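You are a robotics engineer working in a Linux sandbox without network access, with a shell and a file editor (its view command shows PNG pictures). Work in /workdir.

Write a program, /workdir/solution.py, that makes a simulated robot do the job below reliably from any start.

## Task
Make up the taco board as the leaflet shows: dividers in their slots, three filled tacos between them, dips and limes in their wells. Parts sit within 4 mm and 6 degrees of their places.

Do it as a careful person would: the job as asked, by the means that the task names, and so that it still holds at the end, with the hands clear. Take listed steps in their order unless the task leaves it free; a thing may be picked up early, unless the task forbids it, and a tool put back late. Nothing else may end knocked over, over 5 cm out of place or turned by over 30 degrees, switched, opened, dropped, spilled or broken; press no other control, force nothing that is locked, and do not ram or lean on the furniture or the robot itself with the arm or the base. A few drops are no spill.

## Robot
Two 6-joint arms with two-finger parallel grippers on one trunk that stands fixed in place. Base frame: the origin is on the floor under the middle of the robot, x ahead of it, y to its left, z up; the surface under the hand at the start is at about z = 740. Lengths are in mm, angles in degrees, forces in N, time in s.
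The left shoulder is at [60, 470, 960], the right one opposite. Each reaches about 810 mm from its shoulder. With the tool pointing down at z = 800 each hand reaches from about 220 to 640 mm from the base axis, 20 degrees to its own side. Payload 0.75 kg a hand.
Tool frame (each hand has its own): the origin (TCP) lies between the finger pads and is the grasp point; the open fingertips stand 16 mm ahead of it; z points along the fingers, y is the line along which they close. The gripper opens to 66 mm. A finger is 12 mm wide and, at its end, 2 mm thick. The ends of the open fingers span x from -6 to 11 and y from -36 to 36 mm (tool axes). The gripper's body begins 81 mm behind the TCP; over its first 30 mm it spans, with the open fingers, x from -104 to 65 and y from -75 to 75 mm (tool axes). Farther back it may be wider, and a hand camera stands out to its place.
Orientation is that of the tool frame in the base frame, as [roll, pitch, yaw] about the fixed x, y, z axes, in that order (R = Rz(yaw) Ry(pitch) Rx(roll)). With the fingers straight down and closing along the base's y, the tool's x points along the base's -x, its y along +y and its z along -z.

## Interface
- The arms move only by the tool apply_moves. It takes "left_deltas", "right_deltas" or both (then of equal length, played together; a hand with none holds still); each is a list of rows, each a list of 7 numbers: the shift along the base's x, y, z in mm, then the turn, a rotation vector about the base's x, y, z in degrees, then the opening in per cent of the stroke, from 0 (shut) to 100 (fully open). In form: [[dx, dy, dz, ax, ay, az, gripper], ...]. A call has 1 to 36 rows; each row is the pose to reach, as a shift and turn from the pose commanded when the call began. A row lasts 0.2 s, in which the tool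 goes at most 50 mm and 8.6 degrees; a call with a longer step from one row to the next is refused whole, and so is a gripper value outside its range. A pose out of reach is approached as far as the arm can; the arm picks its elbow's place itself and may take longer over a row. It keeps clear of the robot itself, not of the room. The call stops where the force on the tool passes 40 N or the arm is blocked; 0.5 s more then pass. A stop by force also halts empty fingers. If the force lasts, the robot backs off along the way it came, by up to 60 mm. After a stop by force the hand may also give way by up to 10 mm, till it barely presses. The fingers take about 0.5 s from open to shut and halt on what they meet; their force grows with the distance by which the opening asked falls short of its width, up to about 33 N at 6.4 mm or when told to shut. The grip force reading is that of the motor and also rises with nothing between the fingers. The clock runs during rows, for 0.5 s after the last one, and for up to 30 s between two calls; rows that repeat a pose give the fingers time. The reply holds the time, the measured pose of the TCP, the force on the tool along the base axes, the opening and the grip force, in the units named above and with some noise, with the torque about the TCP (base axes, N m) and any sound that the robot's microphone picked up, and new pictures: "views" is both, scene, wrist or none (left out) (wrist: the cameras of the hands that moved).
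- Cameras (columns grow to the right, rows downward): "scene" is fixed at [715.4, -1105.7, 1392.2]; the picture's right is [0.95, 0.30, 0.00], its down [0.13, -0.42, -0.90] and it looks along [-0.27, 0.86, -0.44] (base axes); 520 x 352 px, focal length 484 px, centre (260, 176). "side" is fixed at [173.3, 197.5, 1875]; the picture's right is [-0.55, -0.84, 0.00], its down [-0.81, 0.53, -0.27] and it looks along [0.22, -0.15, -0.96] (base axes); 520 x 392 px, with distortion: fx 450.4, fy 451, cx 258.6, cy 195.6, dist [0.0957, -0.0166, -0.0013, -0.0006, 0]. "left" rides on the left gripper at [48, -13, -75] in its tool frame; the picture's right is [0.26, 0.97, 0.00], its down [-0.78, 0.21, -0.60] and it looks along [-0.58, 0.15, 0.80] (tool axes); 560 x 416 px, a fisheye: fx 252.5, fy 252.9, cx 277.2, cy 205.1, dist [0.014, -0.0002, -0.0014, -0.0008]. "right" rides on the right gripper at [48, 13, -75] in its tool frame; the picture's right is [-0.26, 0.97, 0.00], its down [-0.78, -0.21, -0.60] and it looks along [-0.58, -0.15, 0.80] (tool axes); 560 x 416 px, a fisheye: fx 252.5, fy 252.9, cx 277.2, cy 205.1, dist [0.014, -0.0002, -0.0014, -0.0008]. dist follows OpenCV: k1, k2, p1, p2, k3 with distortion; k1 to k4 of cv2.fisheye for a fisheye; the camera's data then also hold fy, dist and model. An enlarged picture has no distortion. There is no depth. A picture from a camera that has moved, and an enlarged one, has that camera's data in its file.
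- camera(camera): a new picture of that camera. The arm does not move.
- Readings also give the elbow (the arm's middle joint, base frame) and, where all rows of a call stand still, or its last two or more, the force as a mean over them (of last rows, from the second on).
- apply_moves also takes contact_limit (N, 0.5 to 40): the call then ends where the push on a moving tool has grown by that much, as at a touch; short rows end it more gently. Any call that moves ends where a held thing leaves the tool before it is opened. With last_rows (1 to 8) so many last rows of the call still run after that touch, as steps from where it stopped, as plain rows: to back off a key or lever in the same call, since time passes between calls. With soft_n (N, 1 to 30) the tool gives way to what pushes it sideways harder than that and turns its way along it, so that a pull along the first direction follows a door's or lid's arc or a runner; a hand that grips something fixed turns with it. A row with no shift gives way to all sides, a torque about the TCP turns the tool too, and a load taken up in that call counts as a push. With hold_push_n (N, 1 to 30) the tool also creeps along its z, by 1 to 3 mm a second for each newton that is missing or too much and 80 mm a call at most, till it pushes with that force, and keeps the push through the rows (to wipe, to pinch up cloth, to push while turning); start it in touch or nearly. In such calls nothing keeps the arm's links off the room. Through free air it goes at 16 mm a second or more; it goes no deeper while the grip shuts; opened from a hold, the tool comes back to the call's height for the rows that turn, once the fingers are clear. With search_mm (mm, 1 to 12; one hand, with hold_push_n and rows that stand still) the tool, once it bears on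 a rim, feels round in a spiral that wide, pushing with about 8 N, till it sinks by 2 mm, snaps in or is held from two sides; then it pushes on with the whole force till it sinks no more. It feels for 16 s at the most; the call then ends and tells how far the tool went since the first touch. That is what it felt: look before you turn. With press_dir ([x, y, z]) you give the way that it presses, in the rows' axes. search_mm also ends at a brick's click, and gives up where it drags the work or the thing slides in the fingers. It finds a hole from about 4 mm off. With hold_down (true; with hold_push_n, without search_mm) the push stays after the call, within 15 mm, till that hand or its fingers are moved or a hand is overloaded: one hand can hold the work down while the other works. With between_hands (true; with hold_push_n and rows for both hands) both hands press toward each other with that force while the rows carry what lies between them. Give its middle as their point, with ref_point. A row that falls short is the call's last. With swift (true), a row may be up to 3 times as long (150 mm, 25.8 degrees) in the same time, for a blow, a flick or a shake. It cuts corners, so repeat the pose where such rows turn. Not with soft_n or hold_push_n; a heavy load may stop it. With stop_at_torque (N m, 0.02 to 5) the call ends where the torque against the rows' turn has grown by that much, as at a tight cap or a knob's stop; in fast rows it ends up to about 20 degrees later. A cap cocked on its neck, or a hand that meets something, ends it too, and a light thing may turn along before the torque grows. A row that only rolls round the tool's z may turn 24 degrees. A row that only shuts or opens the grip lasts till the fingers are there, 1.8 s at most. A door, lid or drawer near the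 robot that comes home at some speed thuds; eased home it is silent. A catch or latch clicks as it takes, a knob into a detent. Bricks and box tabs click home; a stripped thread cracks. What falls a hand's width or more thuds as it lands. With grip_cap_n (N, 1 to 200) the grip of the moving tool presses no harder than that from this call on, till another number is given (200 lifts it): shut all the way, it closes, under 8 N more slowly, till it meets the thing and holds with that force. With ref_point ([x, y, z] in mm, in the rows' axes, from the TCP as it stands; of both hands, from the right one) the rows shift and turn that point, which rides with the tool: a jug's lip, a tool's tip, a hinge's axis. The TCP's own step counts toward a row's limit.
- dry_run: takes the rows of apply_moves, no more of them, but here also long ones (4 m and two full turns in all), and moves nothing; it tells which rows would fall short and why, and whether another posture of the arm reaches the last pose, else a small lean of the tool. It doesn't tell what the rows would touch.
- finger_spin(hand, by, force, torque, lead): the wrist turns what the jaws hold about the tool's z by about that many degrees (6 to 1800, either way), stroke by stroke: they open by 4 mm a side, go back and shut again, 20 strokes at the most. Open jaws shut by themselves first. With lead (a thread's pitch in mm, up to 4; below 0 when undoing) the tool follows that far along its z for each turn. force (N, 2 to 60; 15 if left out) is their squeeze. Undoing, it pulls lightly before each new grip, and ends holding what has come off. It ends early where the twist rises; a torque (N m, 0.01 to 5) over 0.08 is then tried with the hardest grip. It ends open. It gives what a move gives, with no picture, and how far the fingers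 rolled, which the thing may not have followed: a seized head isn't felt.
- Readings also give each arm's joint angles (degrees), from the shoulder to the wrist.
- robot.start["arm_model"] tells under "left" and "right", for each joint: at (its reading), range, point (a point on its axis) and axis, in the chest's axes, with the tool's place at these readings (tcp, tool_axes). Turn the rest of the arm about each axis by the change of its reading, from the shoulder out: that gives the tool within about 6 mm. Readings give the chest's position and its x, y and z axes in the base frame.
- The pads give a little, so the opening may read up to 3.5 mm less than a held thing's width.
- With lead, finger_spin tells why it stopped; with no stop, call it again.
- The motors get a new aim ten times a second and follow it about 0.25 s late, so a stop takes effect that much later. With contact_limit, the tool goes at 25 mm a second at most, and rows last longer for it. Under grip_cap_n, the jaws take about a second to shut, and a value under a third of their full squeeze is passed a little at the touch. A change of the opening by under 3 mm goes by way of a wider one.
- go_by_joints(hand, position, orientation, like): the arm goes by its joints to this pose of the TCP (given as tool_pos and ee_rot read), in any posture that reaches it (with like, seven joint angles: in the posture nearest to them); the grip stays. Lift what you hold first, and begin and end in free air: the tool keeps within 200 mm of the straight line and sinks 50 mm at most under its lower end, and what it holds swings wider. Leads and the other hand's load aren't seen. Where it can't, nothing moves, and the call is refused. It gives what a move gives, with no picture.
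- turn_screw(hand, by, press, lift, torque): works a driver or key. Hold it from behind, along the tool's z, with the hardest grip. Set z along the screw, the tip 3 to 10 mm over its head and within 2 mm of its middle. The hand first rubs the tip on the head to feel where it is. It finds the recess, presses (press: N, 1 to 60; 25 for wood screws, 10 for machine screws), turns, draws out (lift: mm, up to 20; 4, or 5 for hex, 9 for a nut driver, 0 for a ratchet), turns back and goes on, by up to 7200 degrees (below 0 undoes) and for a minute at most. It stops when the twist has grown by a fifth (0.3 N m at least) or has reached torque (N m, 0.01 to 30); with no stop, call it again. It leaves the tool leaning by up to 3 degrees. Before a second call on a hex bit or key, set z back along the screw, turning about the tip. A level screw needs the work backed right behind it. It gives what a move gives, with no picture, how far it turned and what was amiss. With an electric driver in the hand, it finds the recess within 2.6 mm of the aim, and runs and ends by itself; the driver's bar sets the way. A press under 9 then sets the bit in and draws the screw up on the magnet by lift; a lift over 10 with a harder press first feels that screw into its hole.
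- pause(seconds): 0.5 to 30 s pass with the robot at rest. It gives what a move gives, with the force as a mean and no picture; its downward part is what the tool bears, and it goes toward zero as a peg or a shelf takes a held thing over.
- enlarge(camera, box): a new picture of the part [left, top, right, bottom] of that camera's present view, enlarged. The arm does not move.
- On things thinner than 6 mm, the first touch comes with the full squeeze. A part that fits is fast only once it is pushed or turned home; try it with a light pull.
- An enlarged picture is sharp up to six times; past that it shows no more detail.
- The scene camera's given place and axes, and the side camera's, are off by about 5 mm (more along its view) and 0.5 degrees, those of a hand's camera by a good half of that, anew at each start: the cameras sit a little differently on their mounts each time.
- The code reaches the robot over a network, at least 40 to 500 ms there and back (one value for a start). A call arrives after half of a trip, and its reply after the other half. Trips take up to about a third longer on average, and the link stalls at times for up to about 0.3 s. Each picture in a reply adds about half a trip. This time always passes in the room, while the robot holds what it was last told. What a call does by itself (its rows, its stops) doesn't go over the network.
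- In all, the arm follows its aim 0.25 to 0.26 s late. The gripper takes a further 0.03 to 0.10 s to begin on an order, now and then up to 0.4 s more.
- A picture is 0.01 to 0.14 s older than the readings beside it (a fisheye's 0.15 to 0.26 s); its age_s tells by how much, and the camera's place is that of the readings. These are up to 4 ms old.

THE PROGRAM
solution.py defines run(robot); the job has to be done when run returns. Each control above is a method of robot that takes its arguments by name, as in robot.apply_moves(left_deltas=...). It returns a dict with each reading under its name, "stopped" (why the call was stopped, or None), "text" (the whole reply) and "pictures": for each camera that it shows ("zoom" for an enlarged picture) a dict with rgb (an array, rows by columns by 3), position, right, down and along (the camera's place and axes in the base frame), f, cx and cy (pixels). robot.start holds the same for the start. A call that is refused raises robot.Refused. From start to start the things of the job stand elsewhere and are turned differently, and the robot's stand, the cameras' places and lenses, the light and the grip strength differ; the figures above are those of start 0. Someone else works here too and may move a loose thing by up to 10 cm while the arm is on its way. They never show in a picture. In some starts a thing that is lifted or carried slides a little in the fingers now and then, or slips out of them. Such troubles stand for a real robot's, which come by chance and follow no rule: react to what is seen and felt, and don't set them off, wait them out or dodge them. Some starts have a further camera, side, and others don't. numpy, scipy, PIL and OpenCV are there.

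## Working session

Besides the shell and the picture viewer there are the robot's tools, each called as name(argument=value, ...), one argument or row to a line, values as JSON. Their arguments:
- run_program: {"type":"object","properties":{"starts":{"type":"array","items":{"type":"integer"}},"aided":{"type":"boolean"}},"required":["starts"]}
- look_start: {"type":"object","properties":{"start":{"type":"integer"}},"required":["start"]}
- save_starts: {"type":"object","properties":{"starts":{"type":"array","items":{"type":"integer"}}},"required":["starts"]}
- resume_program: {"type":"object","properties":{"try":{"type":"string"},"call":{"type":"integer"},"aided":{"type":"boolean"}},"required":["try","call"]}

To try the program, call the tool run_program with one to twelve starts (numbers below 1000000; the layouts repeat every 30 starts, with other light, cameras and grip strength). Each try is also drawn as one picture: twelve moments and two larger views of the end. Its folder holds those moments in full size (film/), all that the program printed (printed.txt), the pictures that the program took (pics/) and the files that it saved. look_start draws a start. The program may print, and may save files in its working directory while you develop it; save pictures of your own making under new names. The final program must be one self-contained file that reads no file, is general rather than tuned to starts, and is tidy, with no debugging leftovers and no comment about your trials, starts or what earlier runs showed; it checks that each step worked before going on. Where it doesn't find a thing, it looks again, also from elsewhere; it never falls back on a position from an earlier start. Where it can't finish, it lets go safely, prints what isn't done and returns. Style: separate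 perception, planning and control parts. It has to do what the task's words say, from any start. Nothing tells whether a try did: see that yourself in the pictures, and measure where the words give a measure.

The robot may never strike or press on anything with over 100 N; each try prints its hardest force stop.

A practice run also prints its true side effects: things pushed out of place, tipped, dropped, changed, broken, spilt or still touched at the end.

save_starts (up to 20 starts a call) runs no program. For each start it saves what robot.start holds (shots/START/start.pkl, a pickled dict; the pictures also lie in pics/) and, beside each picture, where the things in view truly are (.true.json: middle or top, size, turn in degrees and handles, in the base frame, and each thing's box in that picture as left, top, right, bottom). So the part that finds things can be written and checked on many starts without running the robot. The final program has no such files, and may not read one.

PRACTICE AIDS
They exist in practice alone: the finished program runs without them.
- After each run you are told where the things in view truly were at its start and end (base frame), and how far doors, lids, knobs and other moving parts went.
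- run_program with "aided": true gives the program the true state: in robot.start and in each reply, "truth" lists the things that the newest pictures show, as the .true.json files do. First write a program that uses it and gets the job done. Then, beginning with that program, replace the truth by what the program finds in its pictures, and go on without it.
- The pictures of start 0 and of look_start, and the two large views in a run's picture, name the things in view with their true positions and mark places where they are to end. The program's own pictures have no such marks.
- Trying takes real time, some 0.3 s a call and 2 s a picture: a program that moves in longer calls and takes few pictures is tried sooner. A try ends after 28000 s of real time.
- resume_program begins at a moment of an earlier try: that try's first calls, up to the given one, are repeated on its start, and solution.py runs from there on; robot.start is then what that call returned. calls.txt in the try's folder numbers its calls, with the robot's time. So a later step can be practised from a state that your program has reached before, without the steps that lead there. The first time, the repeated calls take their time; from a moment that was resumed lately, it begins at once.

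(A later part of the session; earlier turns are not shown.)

```bash
cd /workdir && cat src/d_scene*
```

```text
def sight_board(view, guesses, others=()):
    """The board in a view whose camera may be far from where it is thought to be, or None."""
    for guess in guesses:
        for span in (0.0, 20.0):
            start = search(view, BOARD, guess, others, [span, span, 0, 0, 0, span / 3.5])
            match = fit(view, BOARD, start, others, [20, 20, 10, 3, 3, 5], reaches=(10, 8, 6, 4, 3, 2, 2))
            if match.support > 0.41 and match.share > 0.25:
                return match
    return None


def board_guesses(views):
    for pose in likely_poses(BOARD, views, 2):
        yield from (pose, pose @ turn(Z, 180))


def adjust(arms, sightings, board):
    """Find the arms' errors and the level board's pose that explain all sightings of the board."""
    count = len(ERROR_SPREAD)
    groups = []
    for index, arm in enumerate(arms):
        own = [(view.joints, seen, weight) for view, (seen, weight) in sightings.items() if view.arm is arm]
        if own:
            groups.append((arm, slice(index * count, (index + 1) * count), *map(np.array, zip(*own))))

    def board_at(values):
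        return board @ shift(*100 * values[-3:-1]) @ turn(Z, 30 * values[-1])

    def misfits(values):
        parts = [values]
        for arm, own, joints, seen, weights in groups:
            steps = step_between(board_at(values), arm.camera(joints, values[own] * ERROR_SPREAD) @ seen)
            parts.append((weights @ steps[..., None]).ravel())
        return np.concatenate(parts)

    values = np.concatenate([arm.errors / ERROR_SPREAD for arm in arms] + [np.zeros(3)])
    for loss in ("linear", "soft_l1"):
        values = least_squares(misfits, values, loss=loss, f_scale=2.0, ftol=1e-3).x
    for arm, own, *_ in groups:
        arm.errors = values[own] * ERROR_SPREAD
    return board_at(values)


def calibrate(arms, views):
    """Calibrate the arms and their cameras' colours on the board; returns its pose, or None if the views disagree."""
    board, sightings = None, {}
    for view in views + views:
        if view in sightings:
            continue
        view.refresh()
        match = sight_board(view, itertools.chain([] if board is None else [board], board_guesses([view])))
        if match:
            doubt = 2 * inv(match.information + 1e-3 * np.eye(6)) + np.diag([0.3, 0.3, 0.3, 0.15, 0.15, 0.1]) ** 2
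            sightings[view] = inv(view.camera) @ match.pose, inv(np.linalg.cholesky(doubt))
            board = adjust(arms, sightings, level(match.pose, TABLE) if board is None else board)
    for view in views:
        view.refresh()
    strays = [norm(origin(view.camera @ seen) - origin(board)) for view, (seen, _) in sightings.items()]
    note("calibration", np.array(strays))  #DEV
    if min(sum(view.arm is arm for view in sightings) for arm in arms) < 4 or max(strays) > 5:
        for arm in arms:
            arm.errors = np.zeros(len(ERROR_SPREAD))
        return None
    top = apply(board, grid(np.arange(-100, 101, 10), np.arange(-150, 151, 10), [BOARD_TOP]))
    for arm in arms:
        colours = [sample(view.rgb, view.project(top))[view.shows(top)] for view in sightings if view.arm is arm]
        gains = BOARD_COLOUR / np.median(np.vstack(colours), 0)
        arm.balance = gains / gains.mean()
    return board


def best_views(views, kind, pose, others, most):
    """The views that show most of a thing at this pose, nearest and steepest first."""
    corners = apply(pose, kind.shape.points[::5])

    def merit(view):
        sight = view.eye - origin(pose)
        return view.shows(corners, others).mean() ** 3 * unit(sight)[Z] ** 2 * 300 / norm(sight)

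    merits = {view: merit(view) for view in views}
    ranked = sorted(views, key=merits.get, reverse=True)[:most]
    return [view for view in ranked if merits[view] > max(0.02, 0.25 * merits[ranked[0]])]


def examine(kind, pose, views, others):
    """Fit a standing thing in the best view, and rate it by that view and the next best."""
    matches = []
    for view in best_views(views, kind, pose, others, 3):
        spin = 1e-3 if kind.period == 0 else 1.0
        if matches:
            matches.append(fit(view, kind, matches[0].pose, others, [2, 2, 1.5, 0.3, 0.3, 1.5 * spin]))
        else:
            reach = max(6.0, kind.shape.radius / 12)
            start = search(view, kind, pose, others, [reach, reach, 0, 0, 0, 9 * bool(kind.period)])
            matches.append(fit(view, kind, start, others, [6, 6, 1.5, 0.3, 0.3, 8 * spin]))
    if not matches:
        return Match(pose)
    return Match(matches[0].pose, matches[0].information, matches[0].share,
                 np.mean([match.support for match in matches]), np.mean([match.colour for match in matches]))


def overlap(first, second):
    """The share of the smaller thing's footprint that lies within the other's."""
    outlines = [apply(thing.pose, prism(thing.kind.shape.footprint, 0))[:, :2].astype(np.float32)
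                for thing in (first, second)]
    return cv2.intersectConvexConvex(*outlines)[0] / min(map(cv2.contourArea, outlines))


def detect(wanted, views, known, least):
    """Parts that stand beside the known things, best first, of each kind as many as are wanted at most."""
    candidates = [(examine(kind, pose, views, known), kind)
                  for kind in set(wanted) for pose in likely_poses(kind, views, 2 * wanted.count(kind) + 7, known)]
    found, wanted = [], list(wanted)
    for match, kind in sorted(candidates, key=lambda candidate: -candidate[0].quality):
        thing = Thing(kind, grounded(match.pose, known))
        if kind in wanted and match.quality > least:
            if all(overlap(thing, other) < 0.2 for other in known + found if other.kind not in FLOORS):
                wanted.remove(kind)
                found.append(thing)
                note("found", kind.name, origin(thing.pose), heading(thing.pose), match.quality)  #DEV
    return found


def frame_scores(kind, frame, poses, views, margin):
    """How clearly an edge runs, and the kind's colour ends, along a four-sided frame at each pose."""
    sides = np.roll(frame, -1, 0) - frame
    outline = (frame + sides * np.linspace(0.12, 0.88, 5 if margin > 10 else 12)[:, None, None]).reshape(-1, 3)
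    inward = np.resize(unit(np.roll(sides, -1, 0)), outline.shape) * margin
    total, weight = 0.0, 0.05
    for view in views:
        material = view.material(kind.colours)
        inner, outer = (view.project(apply(poses, outline + side * inward)) for side in (1, -1))
        trust = sample(view.free, inner) * sample(view.free, outer) * norm(inner - outer, axis=2) ** 2 / margin ** 2
        score = sample(material, inner) - sample(material, outer)
        if margin < 10:
            score += np.tanh(3 * norm(sample(view.tones, inner) - sample(view.tones, outer), axis=2))
        total, weight = total + trust * score, weight + trust
    return (total / weight).mean(1)


def find_frames(kind, frame, yaws, count, views):
    """Large things that show a four-sided frame, such as a rim, by a search from coarse to fine."""
    x, y, yaw = grid(np.arange(280, 900, 25), np.arange(-700, 850, 25), yaws).T
    poses = shift(x, y, TABLE) @ turn(Z, yaw)
    scores = frame_scores(kind, frame, poses, views, 22.0)
    things = []
    while len(things) < count and scores.max() > 0.25:
        pose = poses[scores.argmax()]
        scores[norm(origin(poses) - origin(pose), axis=1) < 1.5 * kind.shape.radius] = 0
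        for span, margin in ((30, 12.0), (14, 6.0), (6, 3.5)):
            x, y, yaw = grid(*[np.linspace(-span, span, 7)] * 3).T
            near = pose @ shift(x, y) @ turn(Z, yaw / 3)
            pose = near[frame_scores(kind, frame, near, views, margin).argmax()]
        things.append(Thing(kind, pose))
    return things


def find_furniture(views):
    bins = find_frames(BINS, BIN_RIM, (0,), 2, views)
    walls = [Thing(WALL, shift(0, origin(row.pose)[Y] + 100, TABLE)) for row in bins if origin(row.pose)[Y] > 0]
    return (find_frames(TRAY, prism(rectangle(*TRAY.shape.size[:2]), TRAY.shape.size[Z]), (0, 90), 2, views)
            + find_frames(LEAFLET, SHEET, (-12, 0, 12), 1, views) + bins + walls + [Thing(BEAM, shift(z=TABLE))])


class Scene:
    """What is known to stand on the table, kept up to date from the views."""

    def __init__(self, places):
        self.places = places
        self.board = self.board_home = None
        self.furniture, self.loose, self.placed = [], [], {}

    def things(self, *without):
        return [thing for thing in [self.board, *self.furniture, *self.loose, *self.placed.values()]
                if thing and thing not in without]

    def goal(self, place):
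        return self.board.pose @ place.pose

    def unaccounted(self):
        """The kinds of the parts that are still needed but whose poses aren't known."""
        needed = Counter(place.kind for place in self.places if place not in self.placed)
        return list((needed - Counter(part.kind for part in self.loose)).elements())

    def error(self, part, place):
        """The step from a place to a part, less any turn that leaves the part the same."""
        step, period = step_between(self.goal(place), part.pose), part.kind.period
        return np.append(step[:3], wrap(heading(part.pose) - heading(self.goal(place)), period) if period else 0)

    def sits(self, part, place, play=3.3):
        x, y, z, yaw = self.error(part, place)
        return part.kind is place.kind and np.hypot(x, y) < play and abs(z) < 5 and abs(yaw) < 1.5 * play

    def set_board(self, pose):
        self.board, self.board_home = Thing(BOARD, pose), pose

    def take_stock(self, views):
        self.furniture, self.loose = find_furniture(views), []
        self.recover(views, 0.6)

    def recover(self, views, least):
        self.loose += detect(self.unaccounted(), views, self.things(), least)

    def locate(self, part, view, held=()):
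        """Bring a standing part's pose up to date; False if the view doesn't show it near there."""
        kind, others, spin = part.kind, self.things(part) + list(held), 1.0 if part.kind.period else 1e-3
        start = search(view, kind, part.pose, others, [8, 8, 0, 0, 0, 6 * bool(kind.period)])
        match = fit(view, kind, start, others, [8, 8, 0.5, 0.1, 0.1, 6 * spin], part.pose, (5.0, 3.5, 2.5, 2.0))
        sketch("locate", view, kind, part.pose, match, others)  #DEV
        found = match.quality > 0.55 and match.support > 0.33 and match.share > 0.3
        if found:
            part.pose = level(match.pose, origin(match.pose)[Z])
        return found

    def locate_held(self, part, view):
        """Bring the pose of a part in the fingers up to date, as it may have slid."""
        kind, spin = part.kind, 1.0 if part.kind.period else 1e-3
        firm = fit(view, kind, part.pose, [], [2.0, 0.8, 1.5, 0.3, 0.4, 1.0 * spin], reaches=(5.0, 3.5, 2.5, 2.5))
        start = search(view, kind, part.pose, [], [8, 0, 6, 0, 0, 0])
        slid = fit(view, kind, start, [], [8, 1, 6, 0.5, 4, 3 * spin], part.pose, (8.0, 5.0, 3.5, 2.5))
        match = slid if slid.support > firm.support + 0.08 else firm
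        sketch("held" + ("-slid" if match is slid else ""), view, kind, part.pose, match, [])  #DEV
        if match.support > 0.25:
            part.pose = match.pose
        return match.support > 0.25

    def track_board(self, view, held=()):
        """Bring the pose of the board, and of all that is placed on it, up to date."""
        others = self.things(self.board) + list(held)
        match = fit(view, BOARD, self.board.pose, others, [1.0, 1.0, 0.6, 0.1, 0.1, 0.25], self.board_home, (5.0, 3.5, 2.5))
        sketch("board", view, BOARD, self.board_home, match, others)  #DEV
        if match.support > 0.33:
            self._move_board(match.pose)
        return match.support > 0.33

    def find_board(self, views):
        """Find the board anew, as it may have been moved."""
        for view in views:
            match = sight_board(view, itertools.chain([self.board.pose], board_guesses(views)), self.things(self.board))
            if match:
                self.board_home = level(match.pose, TABLE)
                self._move_board(self.board_home)
                return

    def _move_board(self, pose):
        change = pose @ inv(self.board.pose)
        for thing in [self.board, *self.placed.values()]:
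            thing.pose = change @ thing.pose
```

```bash
cd /workdir && cat src/e_planning*
```

```text
# =============================================================================
# Planning
# =============================================================================

@dataclass
class Grip:
    """How a kind is held: its width, the height of the point pinched, and how far the tips go past that."""

    width: float
    height: float
    depth: float
    offsets: tuple
    force: float


GRIPS = {
    DIVIDER: Grip(18.0, 29.0, 7.0, (0, -11, 11, -22, 22), 28.0),
    SHELL: Grip(51.0, 56.0, 10.0, (0,), 8.0),
    MEAT: Grip(24.0, 12.0, 2.0, (0, -16, 16, -32, 32), 18.0),
    CHEESE: Grip(24.0, 7.0, 3.0, (0, -14, 14, -28, 28), 15.0),
    TOMATO: Grip(25.0, 7.0, 3.0, (0,), 12.0),
    AVOCADO: Grip(25.0, 7.0, 3.0, (0,), 12.0),
    LIME: Grip(46.0, 23.0, 8.0, (0,), 15.0),
    CREAM: Grip(54.0, 25.0, 7.0, (0,), 22.0),
    SALSA: Grip(54.0, 25.0, 7.0, (0,), 22.0),
}
RELEASE_GAP = 4.0
DRAG_OPENING = 8.0
LEANS = (0, 8, 16, 24, 30, 36, 41, 46, 50, 54, -8, -16, -24, -32, -40)


def finger_points():
    """Points on one finger, from its inner face outward."""
    depth, along, out = grid([0, 4, 8, 12, 17, 23, 30, 38, 47, 58, 70], [-1, 0, 1], [0, 1]).T
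    return np.column_stack([along * np.minimum(6 + 0.36 * depth, 27.5),
                            np.where(out, np.minimum(2.5 + 0.42 * depth, 29), 0.085 * depth), depth])


FINGER = finger_points()
HAND_BODY = np.vstack([
    grid([-22, 24], [-76, -57, -38, 38, 57, 76], [90]), grid([-22, 24], [-76, 76], [120]),  # rail
    grid([-52], [-24, 0, 24], [86]), grid([-65], [-24, 0, 24], [98]),  # camera
    grid([45, 80, 115], [-25, 0, 25], [114]), grid([128], [-25, 25], [140]),  # bracket
    grid([-40, 40], [-40, 40], [165, 205, 250]),  # wrist
])


def hand_points(opening):
    finger = FINGER + [0, opening / 2, 0]
    return np.vstack([finger, finger * [1, -1, 1], HAND_BODY])


def clearance(poses, points, things):
    """For each pose, the room that the points leave above or beside the things; less for points far out."""
    placed = apply(poses, points).reshape(-1, 3)
    gaps = np.minimum(placed[:, Z] - TABLE, 30.0)
    for thing in things:
        shape, local = thing.kind.shape, apply(inv(thing.pose), placed)
        near = np.flatnonzero(((local > shape.corners.min(0) - 30) & (local < shape.corners.max(0) + 30)).all(1))
        for planes in shape.covers:
            gaps[near] = np.minimum(gaps[near], (local[near] @ planes[:, :3].T + planes[:, 3]).max(1, initial=-99))
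    return (gaps.reshape(-1, len(points)) - np.clip(0.06 * (points[:, Z] - 30), 0, 6)).min(1)


def raised(arm, poses, rise):
    """The hand's poses lifted, and drawn toward the shoulder where the arm would fall short."""
    wrist = origin(poses) + HAND_LENGTH * poses[..., :3, Z] - arm.shoulder
    reach, radius = np.maximum(norm(wrist, axis=-1), 596.0), norm(wrist[..., :2], axis=-1)
    pull = np.minimum(np.sqrt(reach ** 2 - (wrist[..., Z] + rise) ** 2) / radius, 1) - 1
    return shift(wrist[..., X] * pull, wrist[..., Y] * pull, rise) @ poses


def hover(poses):
    """Where the hand waits to see what it is to grasp, or has just let go."""
    return shift(z=34.0) @ poses @ shift(z=32.0)


def strain(arm, poses):
    """A cost for nearing the arm's limits on the way down to each pose."""
    slack = np.minimum(arm.slack(poses), arm.slack(shift(z=34.0) @ poses))
    return np.where(slack > 0, np.exp(-slack / 6) + (arm.joints_for(poses)[..., 5] / 200) ** 2, np.inf)


def grasps(kind, askew=False):
    """Poses of the hand in a part's frame as it comes and once the fingers have squared the part, and their costs."""
    grip = GRIPS[kind]
    offset, flip, twist, roll, lean = grid(grip.offsets, (0, 180) if kind.period == 360 else (0,),
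                                           (0, -18, 18, -35, 35) if askew and kind.period else (0,),
                                           (0, -8, 8, -16, 16) if askew else (0,), LEANS).T
    pinch = shift(offset, 0, grip.height + 2.5 * np.sin(np.radians(abs(lean))) + 0.12 * abs(roll)) @ turn(Z, flip)
    tips = turn(Y, -lean) @ shift(z=-grip.depth)
    costs = ((lean - 5) / 32) ** 2 + (offset / 22) ** 2 + (twist / 20) ** 2 + (roll / 8) ** 2
    return pinch @ turn(Z, twist) @ turn(X, roll) @ tips, pinch @ tips, costs


def symmetries(kind):
    return turn(Z, np.arange(0, 360, kind.period or 15))


def pick_costs(arm, part, hands, others):
    """For hand poses in the part's frame: the cost of picking it up so, and the opening to come with."""
    poses = part.pose @ hands
    base = strain(arm, poses)
    skew = np.arccos(np.minimum(abs(hands[:, Y, Y]), 1)) if part.kind.period else np.arcsin(abs(hands[:, Z, Y]))
    span = ((GRIPS[part.kind].width + 16 * np.sin(skew)) / np.cos(skew)).round()
    costs, openings = np.full(len(poses), np.inf), np.zeros(len(poses))
    for width, gap in itertools.product(np.unique(span), (7.0, 4.5, 2.5)):
        index, opening = np.flatnonzero(np.isfinite(base) & (span == width)), min(width + 2 * gap, STROKE)
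        room = np.minimum(clearance(poses[index], hand_points(opening), others),
                          clearance(hover(poses[index]), hand_points(STROKE), others) - 3)
        cost = base[index] + np.where(room > -3, 0.4 * np.maximum(3.5 - room, 0) ** 2, np.inf) + 10 / gap ** 2
        openings[index] = np.where(cost < costs[index], opening, openings[index])
        costs[index] = np.minimum(cost, costs[index])
    return costs, openings


def release_rise(kind, poses, others):
    """How far above each pose the fingers must stay, as they do not fit down into a shell."""
    rises, points = np.zeros(len(poses)), hand_points(GRIPS[kind].width + RELEASE_GAP)
    most, room = (48.0, 1.8) if kind in FILLINGS else (4.0, 0.8)
    for step in most / 2 ** np.arange(1, 7):
        rises += step * (clearance(shift(z=rises + step) @ poses, points, others) < room)
    return np.where(rises < 0.98 * most, rises, np.inf)


def place_costs(arm, kind, poses, others):
    costs = strain(arm, poses)
    index = np.flatnonzero(np.isfinite(costs))
    rises = release_rise(kind, poses[index], others)
    room = clearance(shift(z=np.minimum(rises, 99)) @ poses[index], HAND_BODY, others)
    costs[index] += rises / 20 + (np.maximum(10 - room, 0) / 6) ** 2
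    return costs


@dataclass
class Move:
    """The hand's pose in a part's frame to take it and to hold it (None: to drag it), and where the part is to stand."""

    cost: float
    arm: ArmModel
    part: Thing
    grasp: np.ndarray
    hold: np.ndarray
    opening: float
    goal: np.ndarray
    final: bool


class Options:
    """For each of a set of grasps, the cheapest way for one arm to pick a part up with it."""

    def __init__(self, arm, part, others, askew=False):
        self.arm, self.part = arm, part
        self.hands, self.holds, own_costs = grasps(part.kind, askew)
        turns = symmetries(part.kind)
        costs, openings = (values.reshape(len(turns), -1) for values in
                           pick_costs(arm, part, (turns[:, None] @ self.hands).reshape(-1, 4, 4), others))
        self.costs, self.turns = costs.min(0) + own_costs, turns[costs.argmin(0)]
        self.openings = np.choose(costs.argmin(0), openings)

    def move(self, further_costs, goals, final):
        best = np.argmin(self.costs + further_costs)
        spin = self.turns[best]
        return Move((self.costs + further_costs)[best], self.arm, self.part, spin @ self.hands[best],
                    spin @ self.holds[best], self.openings[best], goals[best] @ inv(spin), final)


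def endings(arm, kind, goal, others):
    """For each plain grasp, the cost of setting the part in its place, and the turn in which to."""
    goals = goal @ symmetries(kind)
    costs = place_costs(arm, kind, (goals[:, None] @ grasps(kind)[0]).reshape(-1, 4, 4), others).reshape(len(goals), -1)
    return costs.min(0), goals[costs.argmin(0)]


def resting_spots(kind, things):
    """Poses on the board and the trays where a part can stand for a while, well clear of all else."""
    spots = []
    for floor in (thing for thing in things if thing.kind in FLOORS):
        half = floor.kind.shape.size[:2] / 2
        pitch = 12 if floor.kind is BOARD else 36
        x, y, yaw = grid(np.arange(-half[X], half[X], pitch), np.arange(-half[Y], half[Y], pitch),
                         np.arange(0, kind.period or 1, 30)).T
        local = shift(x, y, FLOORS[floor.kind]) @ turn(Z, yaw)
        foot = apply(local, prism(kind.shape.footprint, 0))[..., :2]
        fits = (abs(foot) < half - (3 if floor.kind is BOARD else 22)).all((1, 2))
        if floor.kind is BOARD:
            core = (foot + foot.mean(1, keepdims=True)) / 2
            for hole in HOLES:
                fits &= ~(abs(core - hole.mean(0)) < np.ptp(hole, axis=0) / 2 + 3).all(2).any(1)
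        poses = floor.pose @ local[fits]
        body = np.vstack([kind.shape.points[::4], [0, 0, 0]]) * [1, 1, 0] + [0, 0, 16]
        body = np.vstack([body, body * [0.5, 0.5, 1]])
        spots.append(poses[clearance(poses, body, [Thing(thing.kind, shift(z=40) @ thing.pose)
                                                   for thing in things if thing.kind not in FLOORS]) > 12])
    return np.vstack(spots)


def relay(part, finishes, others, askew):
    """The best move to a resting spot from which an arm can take the part on to its place."""
    kind, turns = part.kind, symmetries(part.kind)
    spots, (hands, _, own_costs) = resting_spots(kind, others), grasps(kind)

    def reach_costs(arm, poses, costs):
        few = np.argsort(costs)[:12]
        return (strain(arm, spots[:, None, None] @ turns[:, None] @ poses[few]) + costs[few]).min((1, 2))

    starts = [Options(arm, part, others, askew) for arm in finishes]
    bounds = (np.min([reach_costs(start.arm, start.holds, start.costs) for start in starts], 0)
              + np.min([reach_costs(arm, hands, own_costs + costs) for arm, (costs, _) in finishes.items()], 0))
    moves = []
    for index in np.argsort(bounds)[:60]:
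        if bounds[index] + 0.8 >= min((move.cost for move in moves), default=np.inf):
            break
        resting = Thing(kind, spots[index])
        onward = min(Options(arm, resting, others).move(*finish, True).cost for arm, finish in finishes.items())
        for start in starts:
            few = np.argsort(start.costs)[:12]
            costs = np.full((len(turns), len(start.holds)), np.inf)
            costs[:, few] = pick_costs(start.arm, resting, (turns[:, None] @ start.holds[few]).reshape(-1, 4, 4),
                                       others)[0].reshape(len(turns), -1)
            moves.append(start.move(costs.min(0) + onward, resting.pose @ turns[costs.argmin(0)], False))
    return moves


def drags(arm, part, others):
    """Ways to slide a part along under the shut fingertips, each rated by how well it can be picked up then."""
    shape = part.kind.shape
    twist, lean = grid(np.arange(0, 360, 15), LEANS).T
    hands = shift(z=shape.size[Z]) @ turn(Z, twist) @ turn(Y, -lean) @ shift(6 * np.sign(lean))

    def press_costs(pose):
        room = clearance(pose @ hands, hand_points(DRAG_OPENING), others)
        return strain(arm, pose @ hands) + np.maximum(4 - room, 0) ** 2 + (lean / 60) ** 2

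    moves, start = [], press_costs(part.pose)
    waist = shape.points[::3] * [1, 1, 0] + [0, 0, 6]
    for bearing, length in grid(np.arange(0, 360, 30), (25, 55)):
        way = turn(Z, bearing)[:2, X] * np.linspace(0, length, 7)[:, None]
        poses = shift(*way.T) @ part.pose
        room, costs = clearance(poses, waist, others), start + press_costs(poses[-1])
        if room[1:].min() >= min(room[0] - 0.5, 5) and costs.min() < 6:
            onward = Options(arm, Thing(part.kind, poses[-1]), others, True).costs.min()
            moves.append(Move(costs.min() + onward + length / 50, arm, part, hands[costs.argmin()], None, DRAG_OPENING,
                              poses[-1], False))
    return moves


def next_move(arms, parts, goal, things, direct=True):
    """The best move that brings one of the parts to the goal, or nearer to it; None if there is none."""
    def effort(move):
        return move.cost + (0.0 if move.final else 2.5 if move.hold is not None else 6.0)

    moves = []
    for stage, enough in (("direct", 7.0), ("relay", 10.0), ("askew", 11.0), ("drag", np.inf))[0 if direct else 1:]:
        for part in parts:
            others = [thing for thing in things if thing is not part]
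            finishes = {arm: endings(arm, part.kind, goal, others) for arm in arms}
            if stage == "direct":
                moves += [Options(arm, part, others).move(*finishes[arm], True) for arm in arms]
            elif stage != "drag":
                moves += relay(part, finishes, others, stage == "askew")
            elif part.kind in FILLINGS:
                moves += [move for arm in arms for move in drags(arm, part, others)]
        best = min(moves, key=effort, default=None)
        if best and effort(best) < enough:
            return best
    return None


def eased(length, speed):
    """Fractions of a way, one for each row, that start and end gently."""
    rows = int(np.ceil(max(2, 1.7 * length / speed, 1.8 * length ** (1 / 3))))
    time = np.arange(1, rows + 1) / rows
    return time ** 3 * (10 - 15 * time + 6 * time ** 2)


def straight(start, end, speed=14.0):
    step = step_between(start, end)
    return np.array([nudged(start, part * step) for part in eased(max(norm(step[:3]), 4 * norm(step[3:])), speed)])


def swing(arm, stations, speed):
    """A path by the joints from the first pose to the last that passes near those between."""
    def way(joints):
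        steps = step_between(arm.hand(joints[:-1]), arm.hand(joints[1:]))
        return np.append(0, np.cumsum(np.maximum(norm(steps[:, :3], axis=1), 5.6 * norm(steps[:, 3:], axis=1)) + 1e-6))

    def along(lengths):
        return np.column_stack([np.interp(lengths, marks, column) for column in dense.T])

    corners = arm.joints_for(np.array(stations))
    dense = np.vstack([np.linspace(a, b, 8) for a, b in zip(corners, corners[1:])])
    marks = way(dense)
    lengths = eased(marks[-1], speed) * marks[-1]
    blend = np.minimum(np.minimum(lengths, marks[-1] - lengths), 25.0)
    return arm.hand((along(lengths - blend) + along(lengths) + along(lengths + blend)) / 3)


def route(arm, start, end, points, things, speed):
    """The lowest path on which the points that ride with the hand keep clear of the things."""
    heights = np.array([origin(start)[Z], origin(end)[Z]])
    needed = min(14.0, clearance(np.array([start, end]), points, things).min() - 1.5)
    paths = []
    for rise in (0, 15, 30, 45, 60, 80, 100, 130, 170, 220):
        lifts = np.maximum(heights.min() + rise - heights, 0)
        stations = [start, raised(arm, start, lifts[0]), raised(arm, end, lifts[1]), end]
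        paths.append((clearance(swing(arm, stations, 15.0), points, things).min(), -rise, stations))
        if paths[-1][0] >= needed:
            break
    return swing(arm, max(paths)[2], speed)


def vantage(arm, target, aside=0.0, back=0.0, height=1220.0, spin=20.0):
    """A pose that points the fingers at the target, with the wrist that high, aside and back from it."""
    offset = target[:2] - arm.shoulder[:2]
    bearing = np.degrees(np.arctan2(offset[1], offset[0])) + aside * arm.sign
    radius = np.clip(norm(offset) - back, 200.0, np.sqrt(585.0 ** 2 - (height - arm.shoulder[Z]) ** 2))
    wrist = origin(shift(*arm.shoulder[:2], height) @ turn(Z, bearing) @ shift(radius))
    up = unit(wrist - target)
    left = unit(np.cross(up, turn(Z, bearing)[:3, X]))
    pose = shift(*wrist)
    pose[:3, :3] = np.transpose([np.cross(left, up), left, up])
    return pose @ turn(Z, spin * arm.sign) @ shift(z=-HAND_LENGTH)
```

```bash
cd /workdir && cat src/f_control* src/f_hand* src/g_job* src/z_dev*
```

```text
# =============================================================================
# Control
# =============================================================================

class Drive:
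    """Moves one arm along paths of true hand poses, making up for sag and joint friction.

    A joint stands still until its order lies beyond a certain play, so each order leads
    its joint by that play.  A Kalman filter learns from the readings what is left over:
    the offset of the robot's commanded pose, more sag, more play, and the load's weight.
    """

    ROW_SHIFT, ROW_TURN, MOST_ROWS = 48.0, 8.3, 36
    OFFSET, SAG, PLAY, LOAD = slice(0, 6), slice(6, 12), slice(12, 18), slice(18, 19)
    SOFTNESS = np.degrees([1, 1, 1, 4, 4, 4]) / 140e3
    NOISE = np.array([0.35] * 3 + [0.16] * 3)

    def __init__(self, robot, model):
        self.robot, self.model, self.side = robot, model, model.side
        self.grip = STROKE
        self.sense, self.learnt = np.zeros(6), np.zeros(19)
        self.doubt = np.diag([1.5, 1.5, 2.0, 0.4, 0.4, 0.3] + [0.02, 0.1, 0.1, 0.05, 0.05, 0.02]
                             + [0.03, 0.08, 0.05, 0.04, 0.04, 0.04] + [0.0]) ** 2
        self._read(robot.start)
        self.order = self._order_for(self.joints) + [0, 0.31, 0.07, 0, 0, 0]

    @property
    def pose(self):
        return self.model.hand(self.joints)

    def follow(self, *legs, openings=None, look=False, free=True):
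        """Go along the legs, each with its opening; free says that the hand is to end without touching."""
        rows, joints, travel = [], self.joints, np.zeros(6)
        for leg, opening in zip(legs, openings or [self.grip] * len(legs)):
            aims = self.model.joints_for(leg)
            for index, aim in enumerate(aims):
                ahead = aims[index:] - joints
                ahead = ahead[(abs(ahead) > 0.025).argmax(0), range(6)]
                sense = np.where(abs(ahead) > 0.025, np.sign(ahead), self.sense if index else 0)
                changed, self.sense = sense != self.sense, sense
                if index == 0 and changed.any():
                    rows.append(np.append(self._order_for(joints), opening))
                travel = np.where(changed, 0, travel) + abs(aim - joints)
                joints = aim
                rows.append(np.append(self._order_for(joints), opening))
        self._send(rows + rows[-1:] * (2 if look else 1), look)
        if free and not self.stopped and abs(self.joints - joints).max() < 1.2:
            self._learn((travel > 0.15) & (self.sense != 0))

    def settle(self, pose, play):
        """Correct the hand's pose till it is no farther than that to the side of the given one."""
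        for _ in range(3):
            gap = origin(self.pose) - origin(pose)
            if self.stopped or max(norm(gap[:2]), abs(gap[Z]) / 2.5, norm(step_between(pose, self.pose)[3:])) < play:
                return
            self.follow(straight(self.pose, pose))
            note("   settle", gap, origin(self.pose) - origin(pose))  #DEV

    def set_fingers(self, opening, force=None):
        self._send([np.append(self.order, opening)] * 3, **({} if force is None else {"grip_cap_n": force}))

    def expect_load(self, weight):
        """Make up for this weight from now on; one below zero presses down."""
        self._forget(self.LOAD, 0.5 * max(weight, 0))
        self.learnt[self.LOAD] = weight

    def _tool(self, joints):
        return self.model.forward(joints) @ inv(TOOL_TO_HAND)

    def _jacobian(self, joints):
        """The tool's shift in the base's axes and turn in its own, for a degree of each joint."""
        here, moved = self._tool(joints), self._tool(joints + 0.01 * np.eye(6))
        return np.hstack([origin(moved) - origin(here), step_between(here, moved)[:, 3:]]).T / 0.01

    def _effects(self, jacobian):
        """What each state of the filter adds to the orders."""
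        return np.column_stack([-inv(jacobian), np.eye(6), np.diag(self.sense), np.degrees(jacobian[Z]) * self.SOFTNESS])

    def _order_for(self, joints):
        angles = np.radians([joints[1], joints[1] + joints[2], joints[3], joints[4]])
        (upper, fore, twist, bend), cos = np.sin(angles), np.cos(angles)
        sag = [0, 0.1 + 1.05 * upper + 0.66 * fore, 0.39 * fore - 0.02, -0.64 * fore * twist * bend,
               0.31 * (cos[1] * bend + fore * cos[2] * cos[3]), 0]
        play = [0.14, 0.76 + 0.57 * upper, 0.35, 0.08, 0.15, 0.13]
        return joints - sag + self.sense * play + self._effects(self._jacobian(joints)) @ self.learnt

    def _learn(self, moved):
        effects = self._effects(self._jacobian(self.joints))[moved]
        noise = effects[:, self.OFFSET] * self.NOISE
        self.doubt[self.SAG, self.SAG] += np.diag([0.004, 0.02, 0.015, 0.01, 0.01, 0.005]) ** 2
        spread = effects @ self.doubt @ effects.T + noise @ noise.T + 0.03 ** 2 * np.eye(len(effects))
        surprise = (self.order - self._order_for(self.joints))[moved]
        gain = self.doubt @ effects.T @ inv(spread) / max(1.0, surprise @ inv(spread) @ surprise / 20)
        self.learnt += gain @ surprise
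        self.doubt -= gain @ effects @ self.doubt
        offset = self.learnt[self.OFFSET]
        tool = shift(*offset[:3]) @ nudged(self._tool(self.order), offset * [0, 0, 0, 1, 1, 1])
        self.order, self.learnt[self.OFFSET] = self.model.inverse(tool @ TOOL_TO_HAND), 0

    def _forget(self, states, spread):
        self.doubt[states], self.doubt[:, states] = 0, 0
        self.doubt[states, states] = np.diag(np.atleast_1d(spread)) ** 2

    def _start_afresh(self, doubt):
        """After a stop the robot commands the pose at which it stands."""
        self.order, self.sense = self.joints, np.zeros(6)
        self._forget(self.OFFSET, doubt * np.array([1, 1, 1, 0.2, 0.2, 0.2]))

    def _read(self, reply):
        self.joints = self.model.inverse(self.model.read_pose(reply))
        self.opening = reply[self.side + "_opening"]
        self.stopped = reply.get("stopped")
        self.picture = (reply.get("pictures") or {}).get(self.side)

    def _send(self, aims, look=False, **options):
        rows, last = [], self.order
        for *order, opening in aims:
            step = step_between(self._tool(last), self._tool(np.array(order)))
            pieces = int(max(norm(step[:3]) / self.ROW_SHIFT, norm(step[3:]) / self.ROW_TURN)) + 1
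            rows += [np.append(row, opening) for row in np.linspace(last, order, pieces + (pieces > 2) + 1)[1:]]
            last = np.array(order)
        for first in range(0, len(rows), self.MOST_ROWS):
            batch = np.array(rows[first:first + self.MOST_ROWS])
            start, poses = self._tool(self.order), self._tool(batch[:, :6])
            turns = Rotation.from_matrix(poses[:, :3, :3] @ start[:3, :3].T).as_rotvec(degrees=True)
            deltas = np.column_stack([origin(poses) - origin(start), turns, np.minimum(batch[:, 6] / STROKE, 1) * 100])
            views = "wrist" if look and first + self.MOST_ROWS >= len(rows) else "none"
            self._read(self.robot.apply_moves(**{self.side + "_deltas": deltas.tolist()}, views=views, **options))
            self.order, self.grip = batch[-1, :6], batch[-1, 6]
            if self.stopped:
                self._start_afresh(1.0)
                return


class Setback(Exception):
    """A step did not work, and the job goes on from a new look."""


class BoardAstray(Setback):
    """The board isn't where it was."""


class Hand:
    """The skills of one arm, guided by its camera."""

    HOPS = [(0, 0), (0, 0), (0, 1), (0, -1), (1.3, 0), (-1.3, 0), (1.5, 1), (-1.5, -1), (1.5, -1), (-1.5, 1), (3, 0), (-3, 0)]

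    def __init__(self, robot, arm, scene):
        self.arm, self.drive, self.scene = arm, Drive(robot, arm), scene
        self.view = None
        self.load = self.hold = None

    def go(self, *legs, look=False, **how):
        drive = self.drive
        drive.follow(*legs, look=look, **how)
        if drive.picture:
            self.view = View(self.arm, drive.joints, drive.opening, drive.picture)
        if self.load:
            kind, self.load.pose = self.load.kind, drive.pose @ inv(self.hold)
            if drive.opening < 0.4 * GRIPS[kind].width:
                self.let_go(drive.opening + RELEASE_GAP)
                raise Setback(f"the {kind.name} slipped out of the fingers")
        if drive.stopped and how.get("free", True):
            drive.follow(straight(drive.pose, raised(self.arm, drive.pose, 25.0)))
            raise Setback(f"the {self.arm.side} arm was stopped on its way")

    def travel(self, pose, look=True):
        self.go(route(self.arm, self.drive.pose, pose, hand_points(STROKE), self.scene.things(), 45.0),
                openings=[STROKE], look=look)
        return self.view

    def check(self, part):
        """See that a loose part stands where it is thought to; if it doesn't, it counts as lost."""
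        if not self.scene.locate(part, self.view):
            self.scene.loose.remove(part)
            raise Setback(f"the {part.kind.name} is not where it was expected")

    def reach_for(self, move):
        """Bring the fingers down round the part, or onto it; returns the pose aimed at."""
        part, drive, planned = move.part, self.drive, move.part.pose
        self.travel(hover(planned @ move.grasp))
        self.check(part)
        if abs(step_between(planned, part.pose)).max() > 6:
            raise Setback(f"the {part.kind.name} has shifted")
        aim = part.pose @ move.grasp
        above = shift(z=part.kind.shape.size[Z] - origin(move.grasp)[Z] + 9 + 30 * abs(aim[Z, Y])) @ aim
        self.go(straight(drive.pose, above), openings=[move.opening])
        drive.settle(above, 1.5)
        self.go(straight(drive.pose, aim), free=False)
        note("  at grasp", origin(drive.pose) - origin(aim), step_between(aim, drive.pose)[3:])  #DEV
        return aim

    def pick(self, move):
        part, drive, grip = move.part, self.drive, GRIPS[move.part.kind]
        aim = self.reach_for(move)
        if not drive.stopped and origin(drive.pose)[Z] < origin(aim)[Z] + 4.5:
            short = origin(inv(aim) @ drive.pose)
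            drive.set_fingers(0.0, grip.force)
            note("  gripped", drive.opening)  #DEV
            if grip.width - 7 < drive.opening < (grip.width + 4 if np.allclose(move.grasp, move.hold) else move.opening):
                self.scene.loose.remove(part)
                self.load, self.hold = part, move.hold @ shift(short[X], 0, short[Z])
                drive.expect_load(0.4)
                return
        self.let_go(move.opening)
        self.check(part)
        raise Setback(f"the fingers missed the {part.kind.name}")

    def drag(self, move):
        part, drive = move.part, self.drive
        way = shift(*origin(move.goal) - origin(part.pose))
        aim = self.reach_for(move)
        drive.expect_load(-3.5)
        self.go(straight(drive.pose, aim), straight(aim, way @ aim, 6.0), free=False)
        note("  dragged", origin(drive.pose) - origin(way @ aim))  #DEV
        part.pose = way @ part.pose
        self.let_go(move.opening)
        self.check(part)

    def carry(self, goal):
        """Bring the load to a little above the goal, and see how it lies in the fingers."""
        drive, things = self.drive, self.scene.things()
        points = np.vstack([hand_points(drive.opening), apply(inv(self.hold), self.load.kind.shape.points[::3])])
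        overs = shift(z=np.arange(12, 90, 3)) @ goal @ self.hold
        over = overs[np.argmax(np.minimum(clearance(overs, points, things), 13))]
        lifted = shift(z=26) @ drive.pose
        self.go(straight(drive.pose, lifted), route(self.arm, lifted, over, points, things, 38.0), look=True)
        note("  carried", origin(drive.pose) - origin(over), drive.opening)  #DEV

    def check_hold(self):
        seen = self.scene.locate_held(self.load, self.view)
        self.hold = inv(self.load.pose) @ self.view.hand
        return seen

    def take_aim(self, spot):
        """From the latest view, the hand's pose at which to let go over this spot of the board."""
        scene, kind = self.scene, self.load.kind
        if not self.check_hold():
            raise Setback(f"the {kind.name} has slid in the fingers")
        if not scene.track_board(self.view, [self.load]):
            raise BoardAstray("the board is not where it was")
        goal = Thing(kind, scene.board.pose @ spot)
        for place, shell in scene.placed.items():
            if shell.kind is SHELL and overlap(goal, shell) > 0.5 and scene.locate(shell, self.view, [self.load]):
                x, y, _, yaw = 0.6 * scene.error(shell, place)
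                goal.pose = scene.goal(place) @ shift(x, y) @ turn(Z, yaw) @ inv(place.pose) @ spot
        aim = goal.pose @ self.hold
        rise = release_rise(kind, aim[None], scene.things())[0]
        if np.isinf(rise) or self.arm.slack(shift(z=rise) @ aim) < -1.5:
            raise Setback(f"the {kind.name} can't be placed as it is held")
        return shift(z=rise or -0.7) @ aim

    def place(self, spot):
        """Set the load at this spot of the board; if it stands on its hole's rim, lift it and try again."""
        drive = self.drive
        sunk = origin(spot)[Z] < BOARD_TOP - 1
        gap = shift(z=WELL_DEPTH + 4.5 if sunk else 0.0 if self.load.kind in FILLINGS else 5.0)
        aim = self.take_aim(spot)
        for hop in self.HOPS:
            high = shift(z=max(origin(drive.pose)[Z] - origin(gap @ aim)[Z] - 5, 0)) @ gap @ aim
            self.go(straight(drive.pose, high), straight(high, gap @ aim), look=True)
            aim = shift(*self.scene.board.pose[:2, :2] @ hop) @ self.take_aim(spot)
            drive.settle(gap @ aim, 0.8)
            note("  above", origin(drive.pose) - origin(gap @ aim), step_between(aim, drive.pose)[3:], "drop", origin(aim @ inv(self.hold))[Z] - origin(self.scene.board.pose @ spot)[Z])  #DEV
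            if origin(gap)[Z]:
                self.go(straight(drive.pose, aim), free=False)
                note("  down", origin(drive.pose) - origin(aim), step_between(aim, drive.pose)[3:])  #DEV
            if origin(drive.pose)[Z] < origin(aim)[Z] + 5:
                return
        raise Setback(f"the {self.load.kind.name} does not go down into its place")

    def set_down(self, goal):
        """Stand the load on a free spot."""
        self.carry(goal)
        self.check_hold()
        self.go(straight(self.drive.pose, shift(*origin(goal) - origin(self.load.pose)) @ self.drive.pose), free=False)
        self.release(level(self.load.pose, origin(goal)[Z]), self.drive.opening + 10)

    def release(self, pose, opening):
        part, self.load.pose = self.load, pose
        self.scene.loose.append(part)
        self.let_go(opening)

    def let_go(self, opening):
        """Open the fingers that far, draw them out upward, and look."""
        drive, self.load = self.drive, None
        drive.set_fingers(opening)
        drive.expect_load(0.0)
        up = shift(z=26) @ drive.pose
        self.go(straight(drive.pose, up), straight(up, hover(drive.pose), 20.0), openings=[opening, STROKE], look=True)

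    def perform(self, move):
        """Carry out a move; the fingers are empty afterward, whether it worked or not."""
        part, scene = move.part, self.scene
        if move.hold is None:
            return self.drag(move)
        spot = inv(scene.board.pose) @ move.goal
        self.pick(move)
        source = part.pose
        try:
            if move.final:
                self.carry(move.goal)
                self.place(spot)
                self.release(scene.board.pose @ spot, self.drive.opening + (RELEASE_GAP if part.kind in FILLINGS else 9))
                scene.track_board(self.view)
            else:
                self.set_down(move.goal)
        finally:
            if self.load:
                self.set_down(source)
        self.check(part)


# =============================================================================
# The job
# =============================================================================

class Job:
    """Finds the things, fills the places in the leaflet's order, and mends what goes wrong."""

    ATTEMPTS = 10
    CLOSE_VIEWS = [(0, 60, 1220, 30), (22, 130, 1120, 110), (0, 230, 1090, 20), (-12, 130, 1120, -70), (0, 0, 1120, -110)]
    SURVEY = {"left": [(290, 60, 30), (620, 130, 25), (520, 330, 15), (540, 560, -10), (330, 600, -20), (310, 330, 20)],
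              "right": [(290, -80, 30), (500, -150, 25), (720, -230, 15), (520, -400, 5), (320, -400, 10)]}

    def __init__(self, robot):
        self.steps = leaflet_steps()
        self.scene = Scene([place for step in self.steps for place in step])
        self.arms = [ArmModel(side, robot.start) for side in ("right", "left")]
        self.hands = {arm: Hand(robot, arm, self.scene) for arm in self.arms}
        self.abroad = list(self.arms)
        self.survey_angles = itertools.cycle((0, -14, 12))

    def park(self, but=None):
        for arm in list(self.abroad):
            if arm is not but:
                self.hands[arm].travel(shift(330, 470 * arm.sign, 960), look=False)
                self.abroad.remove(arm)

    def use(self, arm):
        """This arm's hand, with the other arm out of its way."""
        self.park(but=arm)
        self.abroad = [arm]
        return self.hands[arm]

    def survey(self):
        aside = next(self.survey_angles)
        return [self.use(arm).travel(vantage(arm, np.array([x, y, TABLE]), aside, spin=spin))
                for arm in self.arms for x, y, spin in self.SURVEY[arm.side]]

    def look_over(self, point):
        arm = min(self.arms, key=lambda arm: norm(point - arm.shoulder) - 100 * (arm in self.abroad))
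        return [self.use(arm).travel(vantage(arm, point, *how)) for how in ((0, 20, 1180, 25), (8, 90, 1200, 90))]

    def get_bearings(self):
        """Calibrate the arms on the board and find the things; False if the board can't be made out."""
        for _ in range(3):
            views = self.survey()
            for guess in likely_poses(BOARD, views, 1):
                close = [self.use(arm).travel(vantage(arm, origin(guess) + [0, 0, BOARD_TOP], *how))
                         for arm in self.arms[::-1] for how in self.CLOSE_VIEWS]
                board = calibrate(self.arms, close)
                if board is not None:
                    note("calibrated", origin(board), heading(board))  #DEV
                    for view in views + close:
                        view.refresh()
                    self.scene.set_board(board)
                    self.scene.take_stock(views + close)
                    if self.scene.unaccounted():
                        self.scene.recover(self.survey(), 0.55)
                    return True
        return False

    def seek(self, hand, point):
        """Look for a lost part: in the hand's latest view, over where it was last, then all over the table."""
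        self.scene.recover([hand.view], 0.9)
        if self.scene.unaccounted():
            self.scene.recover(self.look_over(np.append(point[:2], TABLE)), 0.7)
        if self.scene.unaccounted():
            self.scene.take_stock(self.survey())

    def plan(self, place):
        scene = self.scene
        ghost = Thing(place.kind, scene.goal(place))
        for part in scene.loose:
            if overlap(part, ghost) > 0:
                own = next(other for other in [place] + scene.places if other.kind is part.kind and other not in scene.placed)
                return next_move(self.arms, [part], scene.goal(own), scene.things() + [ghost] * (own is not place), own is place)
        return next_move(self.arms, [part for part in scene.loose if part.kind is place.kind], ghost.pose, scene.things())

    def advance(self, place):
        """Make one move toward filling a place."""
        move = self.plan(place)
        if move is None:
            self.scene.take_stock(self.survey())
            return
        hand = self.use(move.arm)
        note_move(move)  #DEV
        try:
            hand.perform(move)
        except BoardAstray as setback:
            print(f"Looking again: {setback}.")
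            self.scene.find_board(self.look_over(self.scene.board.middle))
        except Setback as setback:
            print(f"Looking again: {setback}.")
            if move.part not in self.scene.loose:
                self.seek(hand, origin(move.part.pose))

    def fill(self, place):
        scene = self.scene
        for _ in range(self.ATTEMPTS):
            try:
                self.advance(place)
            except Setback as setback:
                print(f"Starting over: {setback}.")
            for part in scene.loose:
                if part.kind is place.kind and norm(scene.error(part, place)[:2]) < 15: note("  RESULT", part.kind.name, scene.error(part, place))  #DEV
                if scene.sits(part, place, 9 if part.kind in FILLINGS else 3.3):
                    scene.loose.remove(part)
                    scene.placed[place] = part
                    return

    def run(self):
        try:
            if self.get_bearings():
                for step in self.steps:
                    for place in step:
                        self.fill(place)
                    if not all(place in self.scene.placed for place in step):
                        break
            self.park()
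        except Setback as setback:
            print(f"Giving up: {setback}.")
        undone = [place.kind.name for place in self.scene.places if place not in self.scene.placed]
        print("Not in place: " + ", ".join(undone) + "." if undone else "The taco board is made up.")


def run(robot):
    Job(robot).run()


import pickle, time
np.set_printoptions(precision=1, suppress=True, linewidth=200)
_LIMIT = 1700
_OUT = open("log.txt", "w"); _PK = open("views.pkl", "wb"); _S = dict(n=0, t=0, truth=None, k=0)
def note(*a):
    print(f"[{_S['n']} {_S['t']:.0f}s]", *[round(float(x), 2) if isinstance(x, (float, np.floating)) else x for x in a], file=_OUT, flush=True)
_print = print
def print(*a, **k):
    if not k: note("PRINT", *a)
    else: _print(*a, **k)
def note_move(m):
    note("move", m.part.kind.name, m.arm.side, "final" if m.final else "drag" if m.hold is None else "relay", m.cost, m.opening, origin(m.part.pose), origin(m.goal), Rotation.from_matrix(m.grasp[:3, :3]).as_euler("ZXY", True), origin(m.grasp))
def sketch(tag, view, kind, expected, match, others):
    _S["k"] += 1
    note(f"   #{_S['k']}", tag, kind.name, step_between(expected, match.pose), match.support, match.colour, match.share)
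    pickle.dump(dict(k=_S["k"], n=view.n, tag=tag, side=view.arm.side, errors=view.arm.errors, balance=view.arm.balance, kind=kind.name,
                     expected=expected, pose=match.pose, support=match.support, others=[(t.kind.name, t.pose) for t in others]), _PK); _PK.flush()
_read0, _view0, _run0 = Drive._read, View.__init__, run
def _read(self, reply):
    _read0(self, reply); _S["t"] = reply["time"]; _S["truth"] = reply.get("truth")
    if reply["time"] > 0: _S["n"] += 1
    if reply["time"] > _LIMIT: raise RuntimeError("dev time limit")
    heard = [l for l in reply.get("text", "").splitlines() if not l.startswith(("time", "left", "right", "chest", "stops so far"))]
    if reply.get("stopped") or any(w in l for l in heard for w in ("sound", "heard", "short", "felt", "touch")): note("  !!", " / ".join(heard)[:500])
def _view(self, arm, joints, opening, picture):
    _view0(self, arm, joints, opening, picture); self.n = _S["n"]
    pickle.dump(dict(tag="view", n=self.n, side=arm.side, joints=joints, opening=opening, picture=dict(picture), truth=_S["truth"]), _PK)
Drive._read, View.__init__ = _read, _view
def run(robot):
    pickle.dump({k: v for k, v in robot.start.items()}, _PK); t0 = time.time()
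    try: _run0(robot)
    finally: note("end; wall", time.time() - t0, "cpu", time.process_time()); _PK.flush()
```

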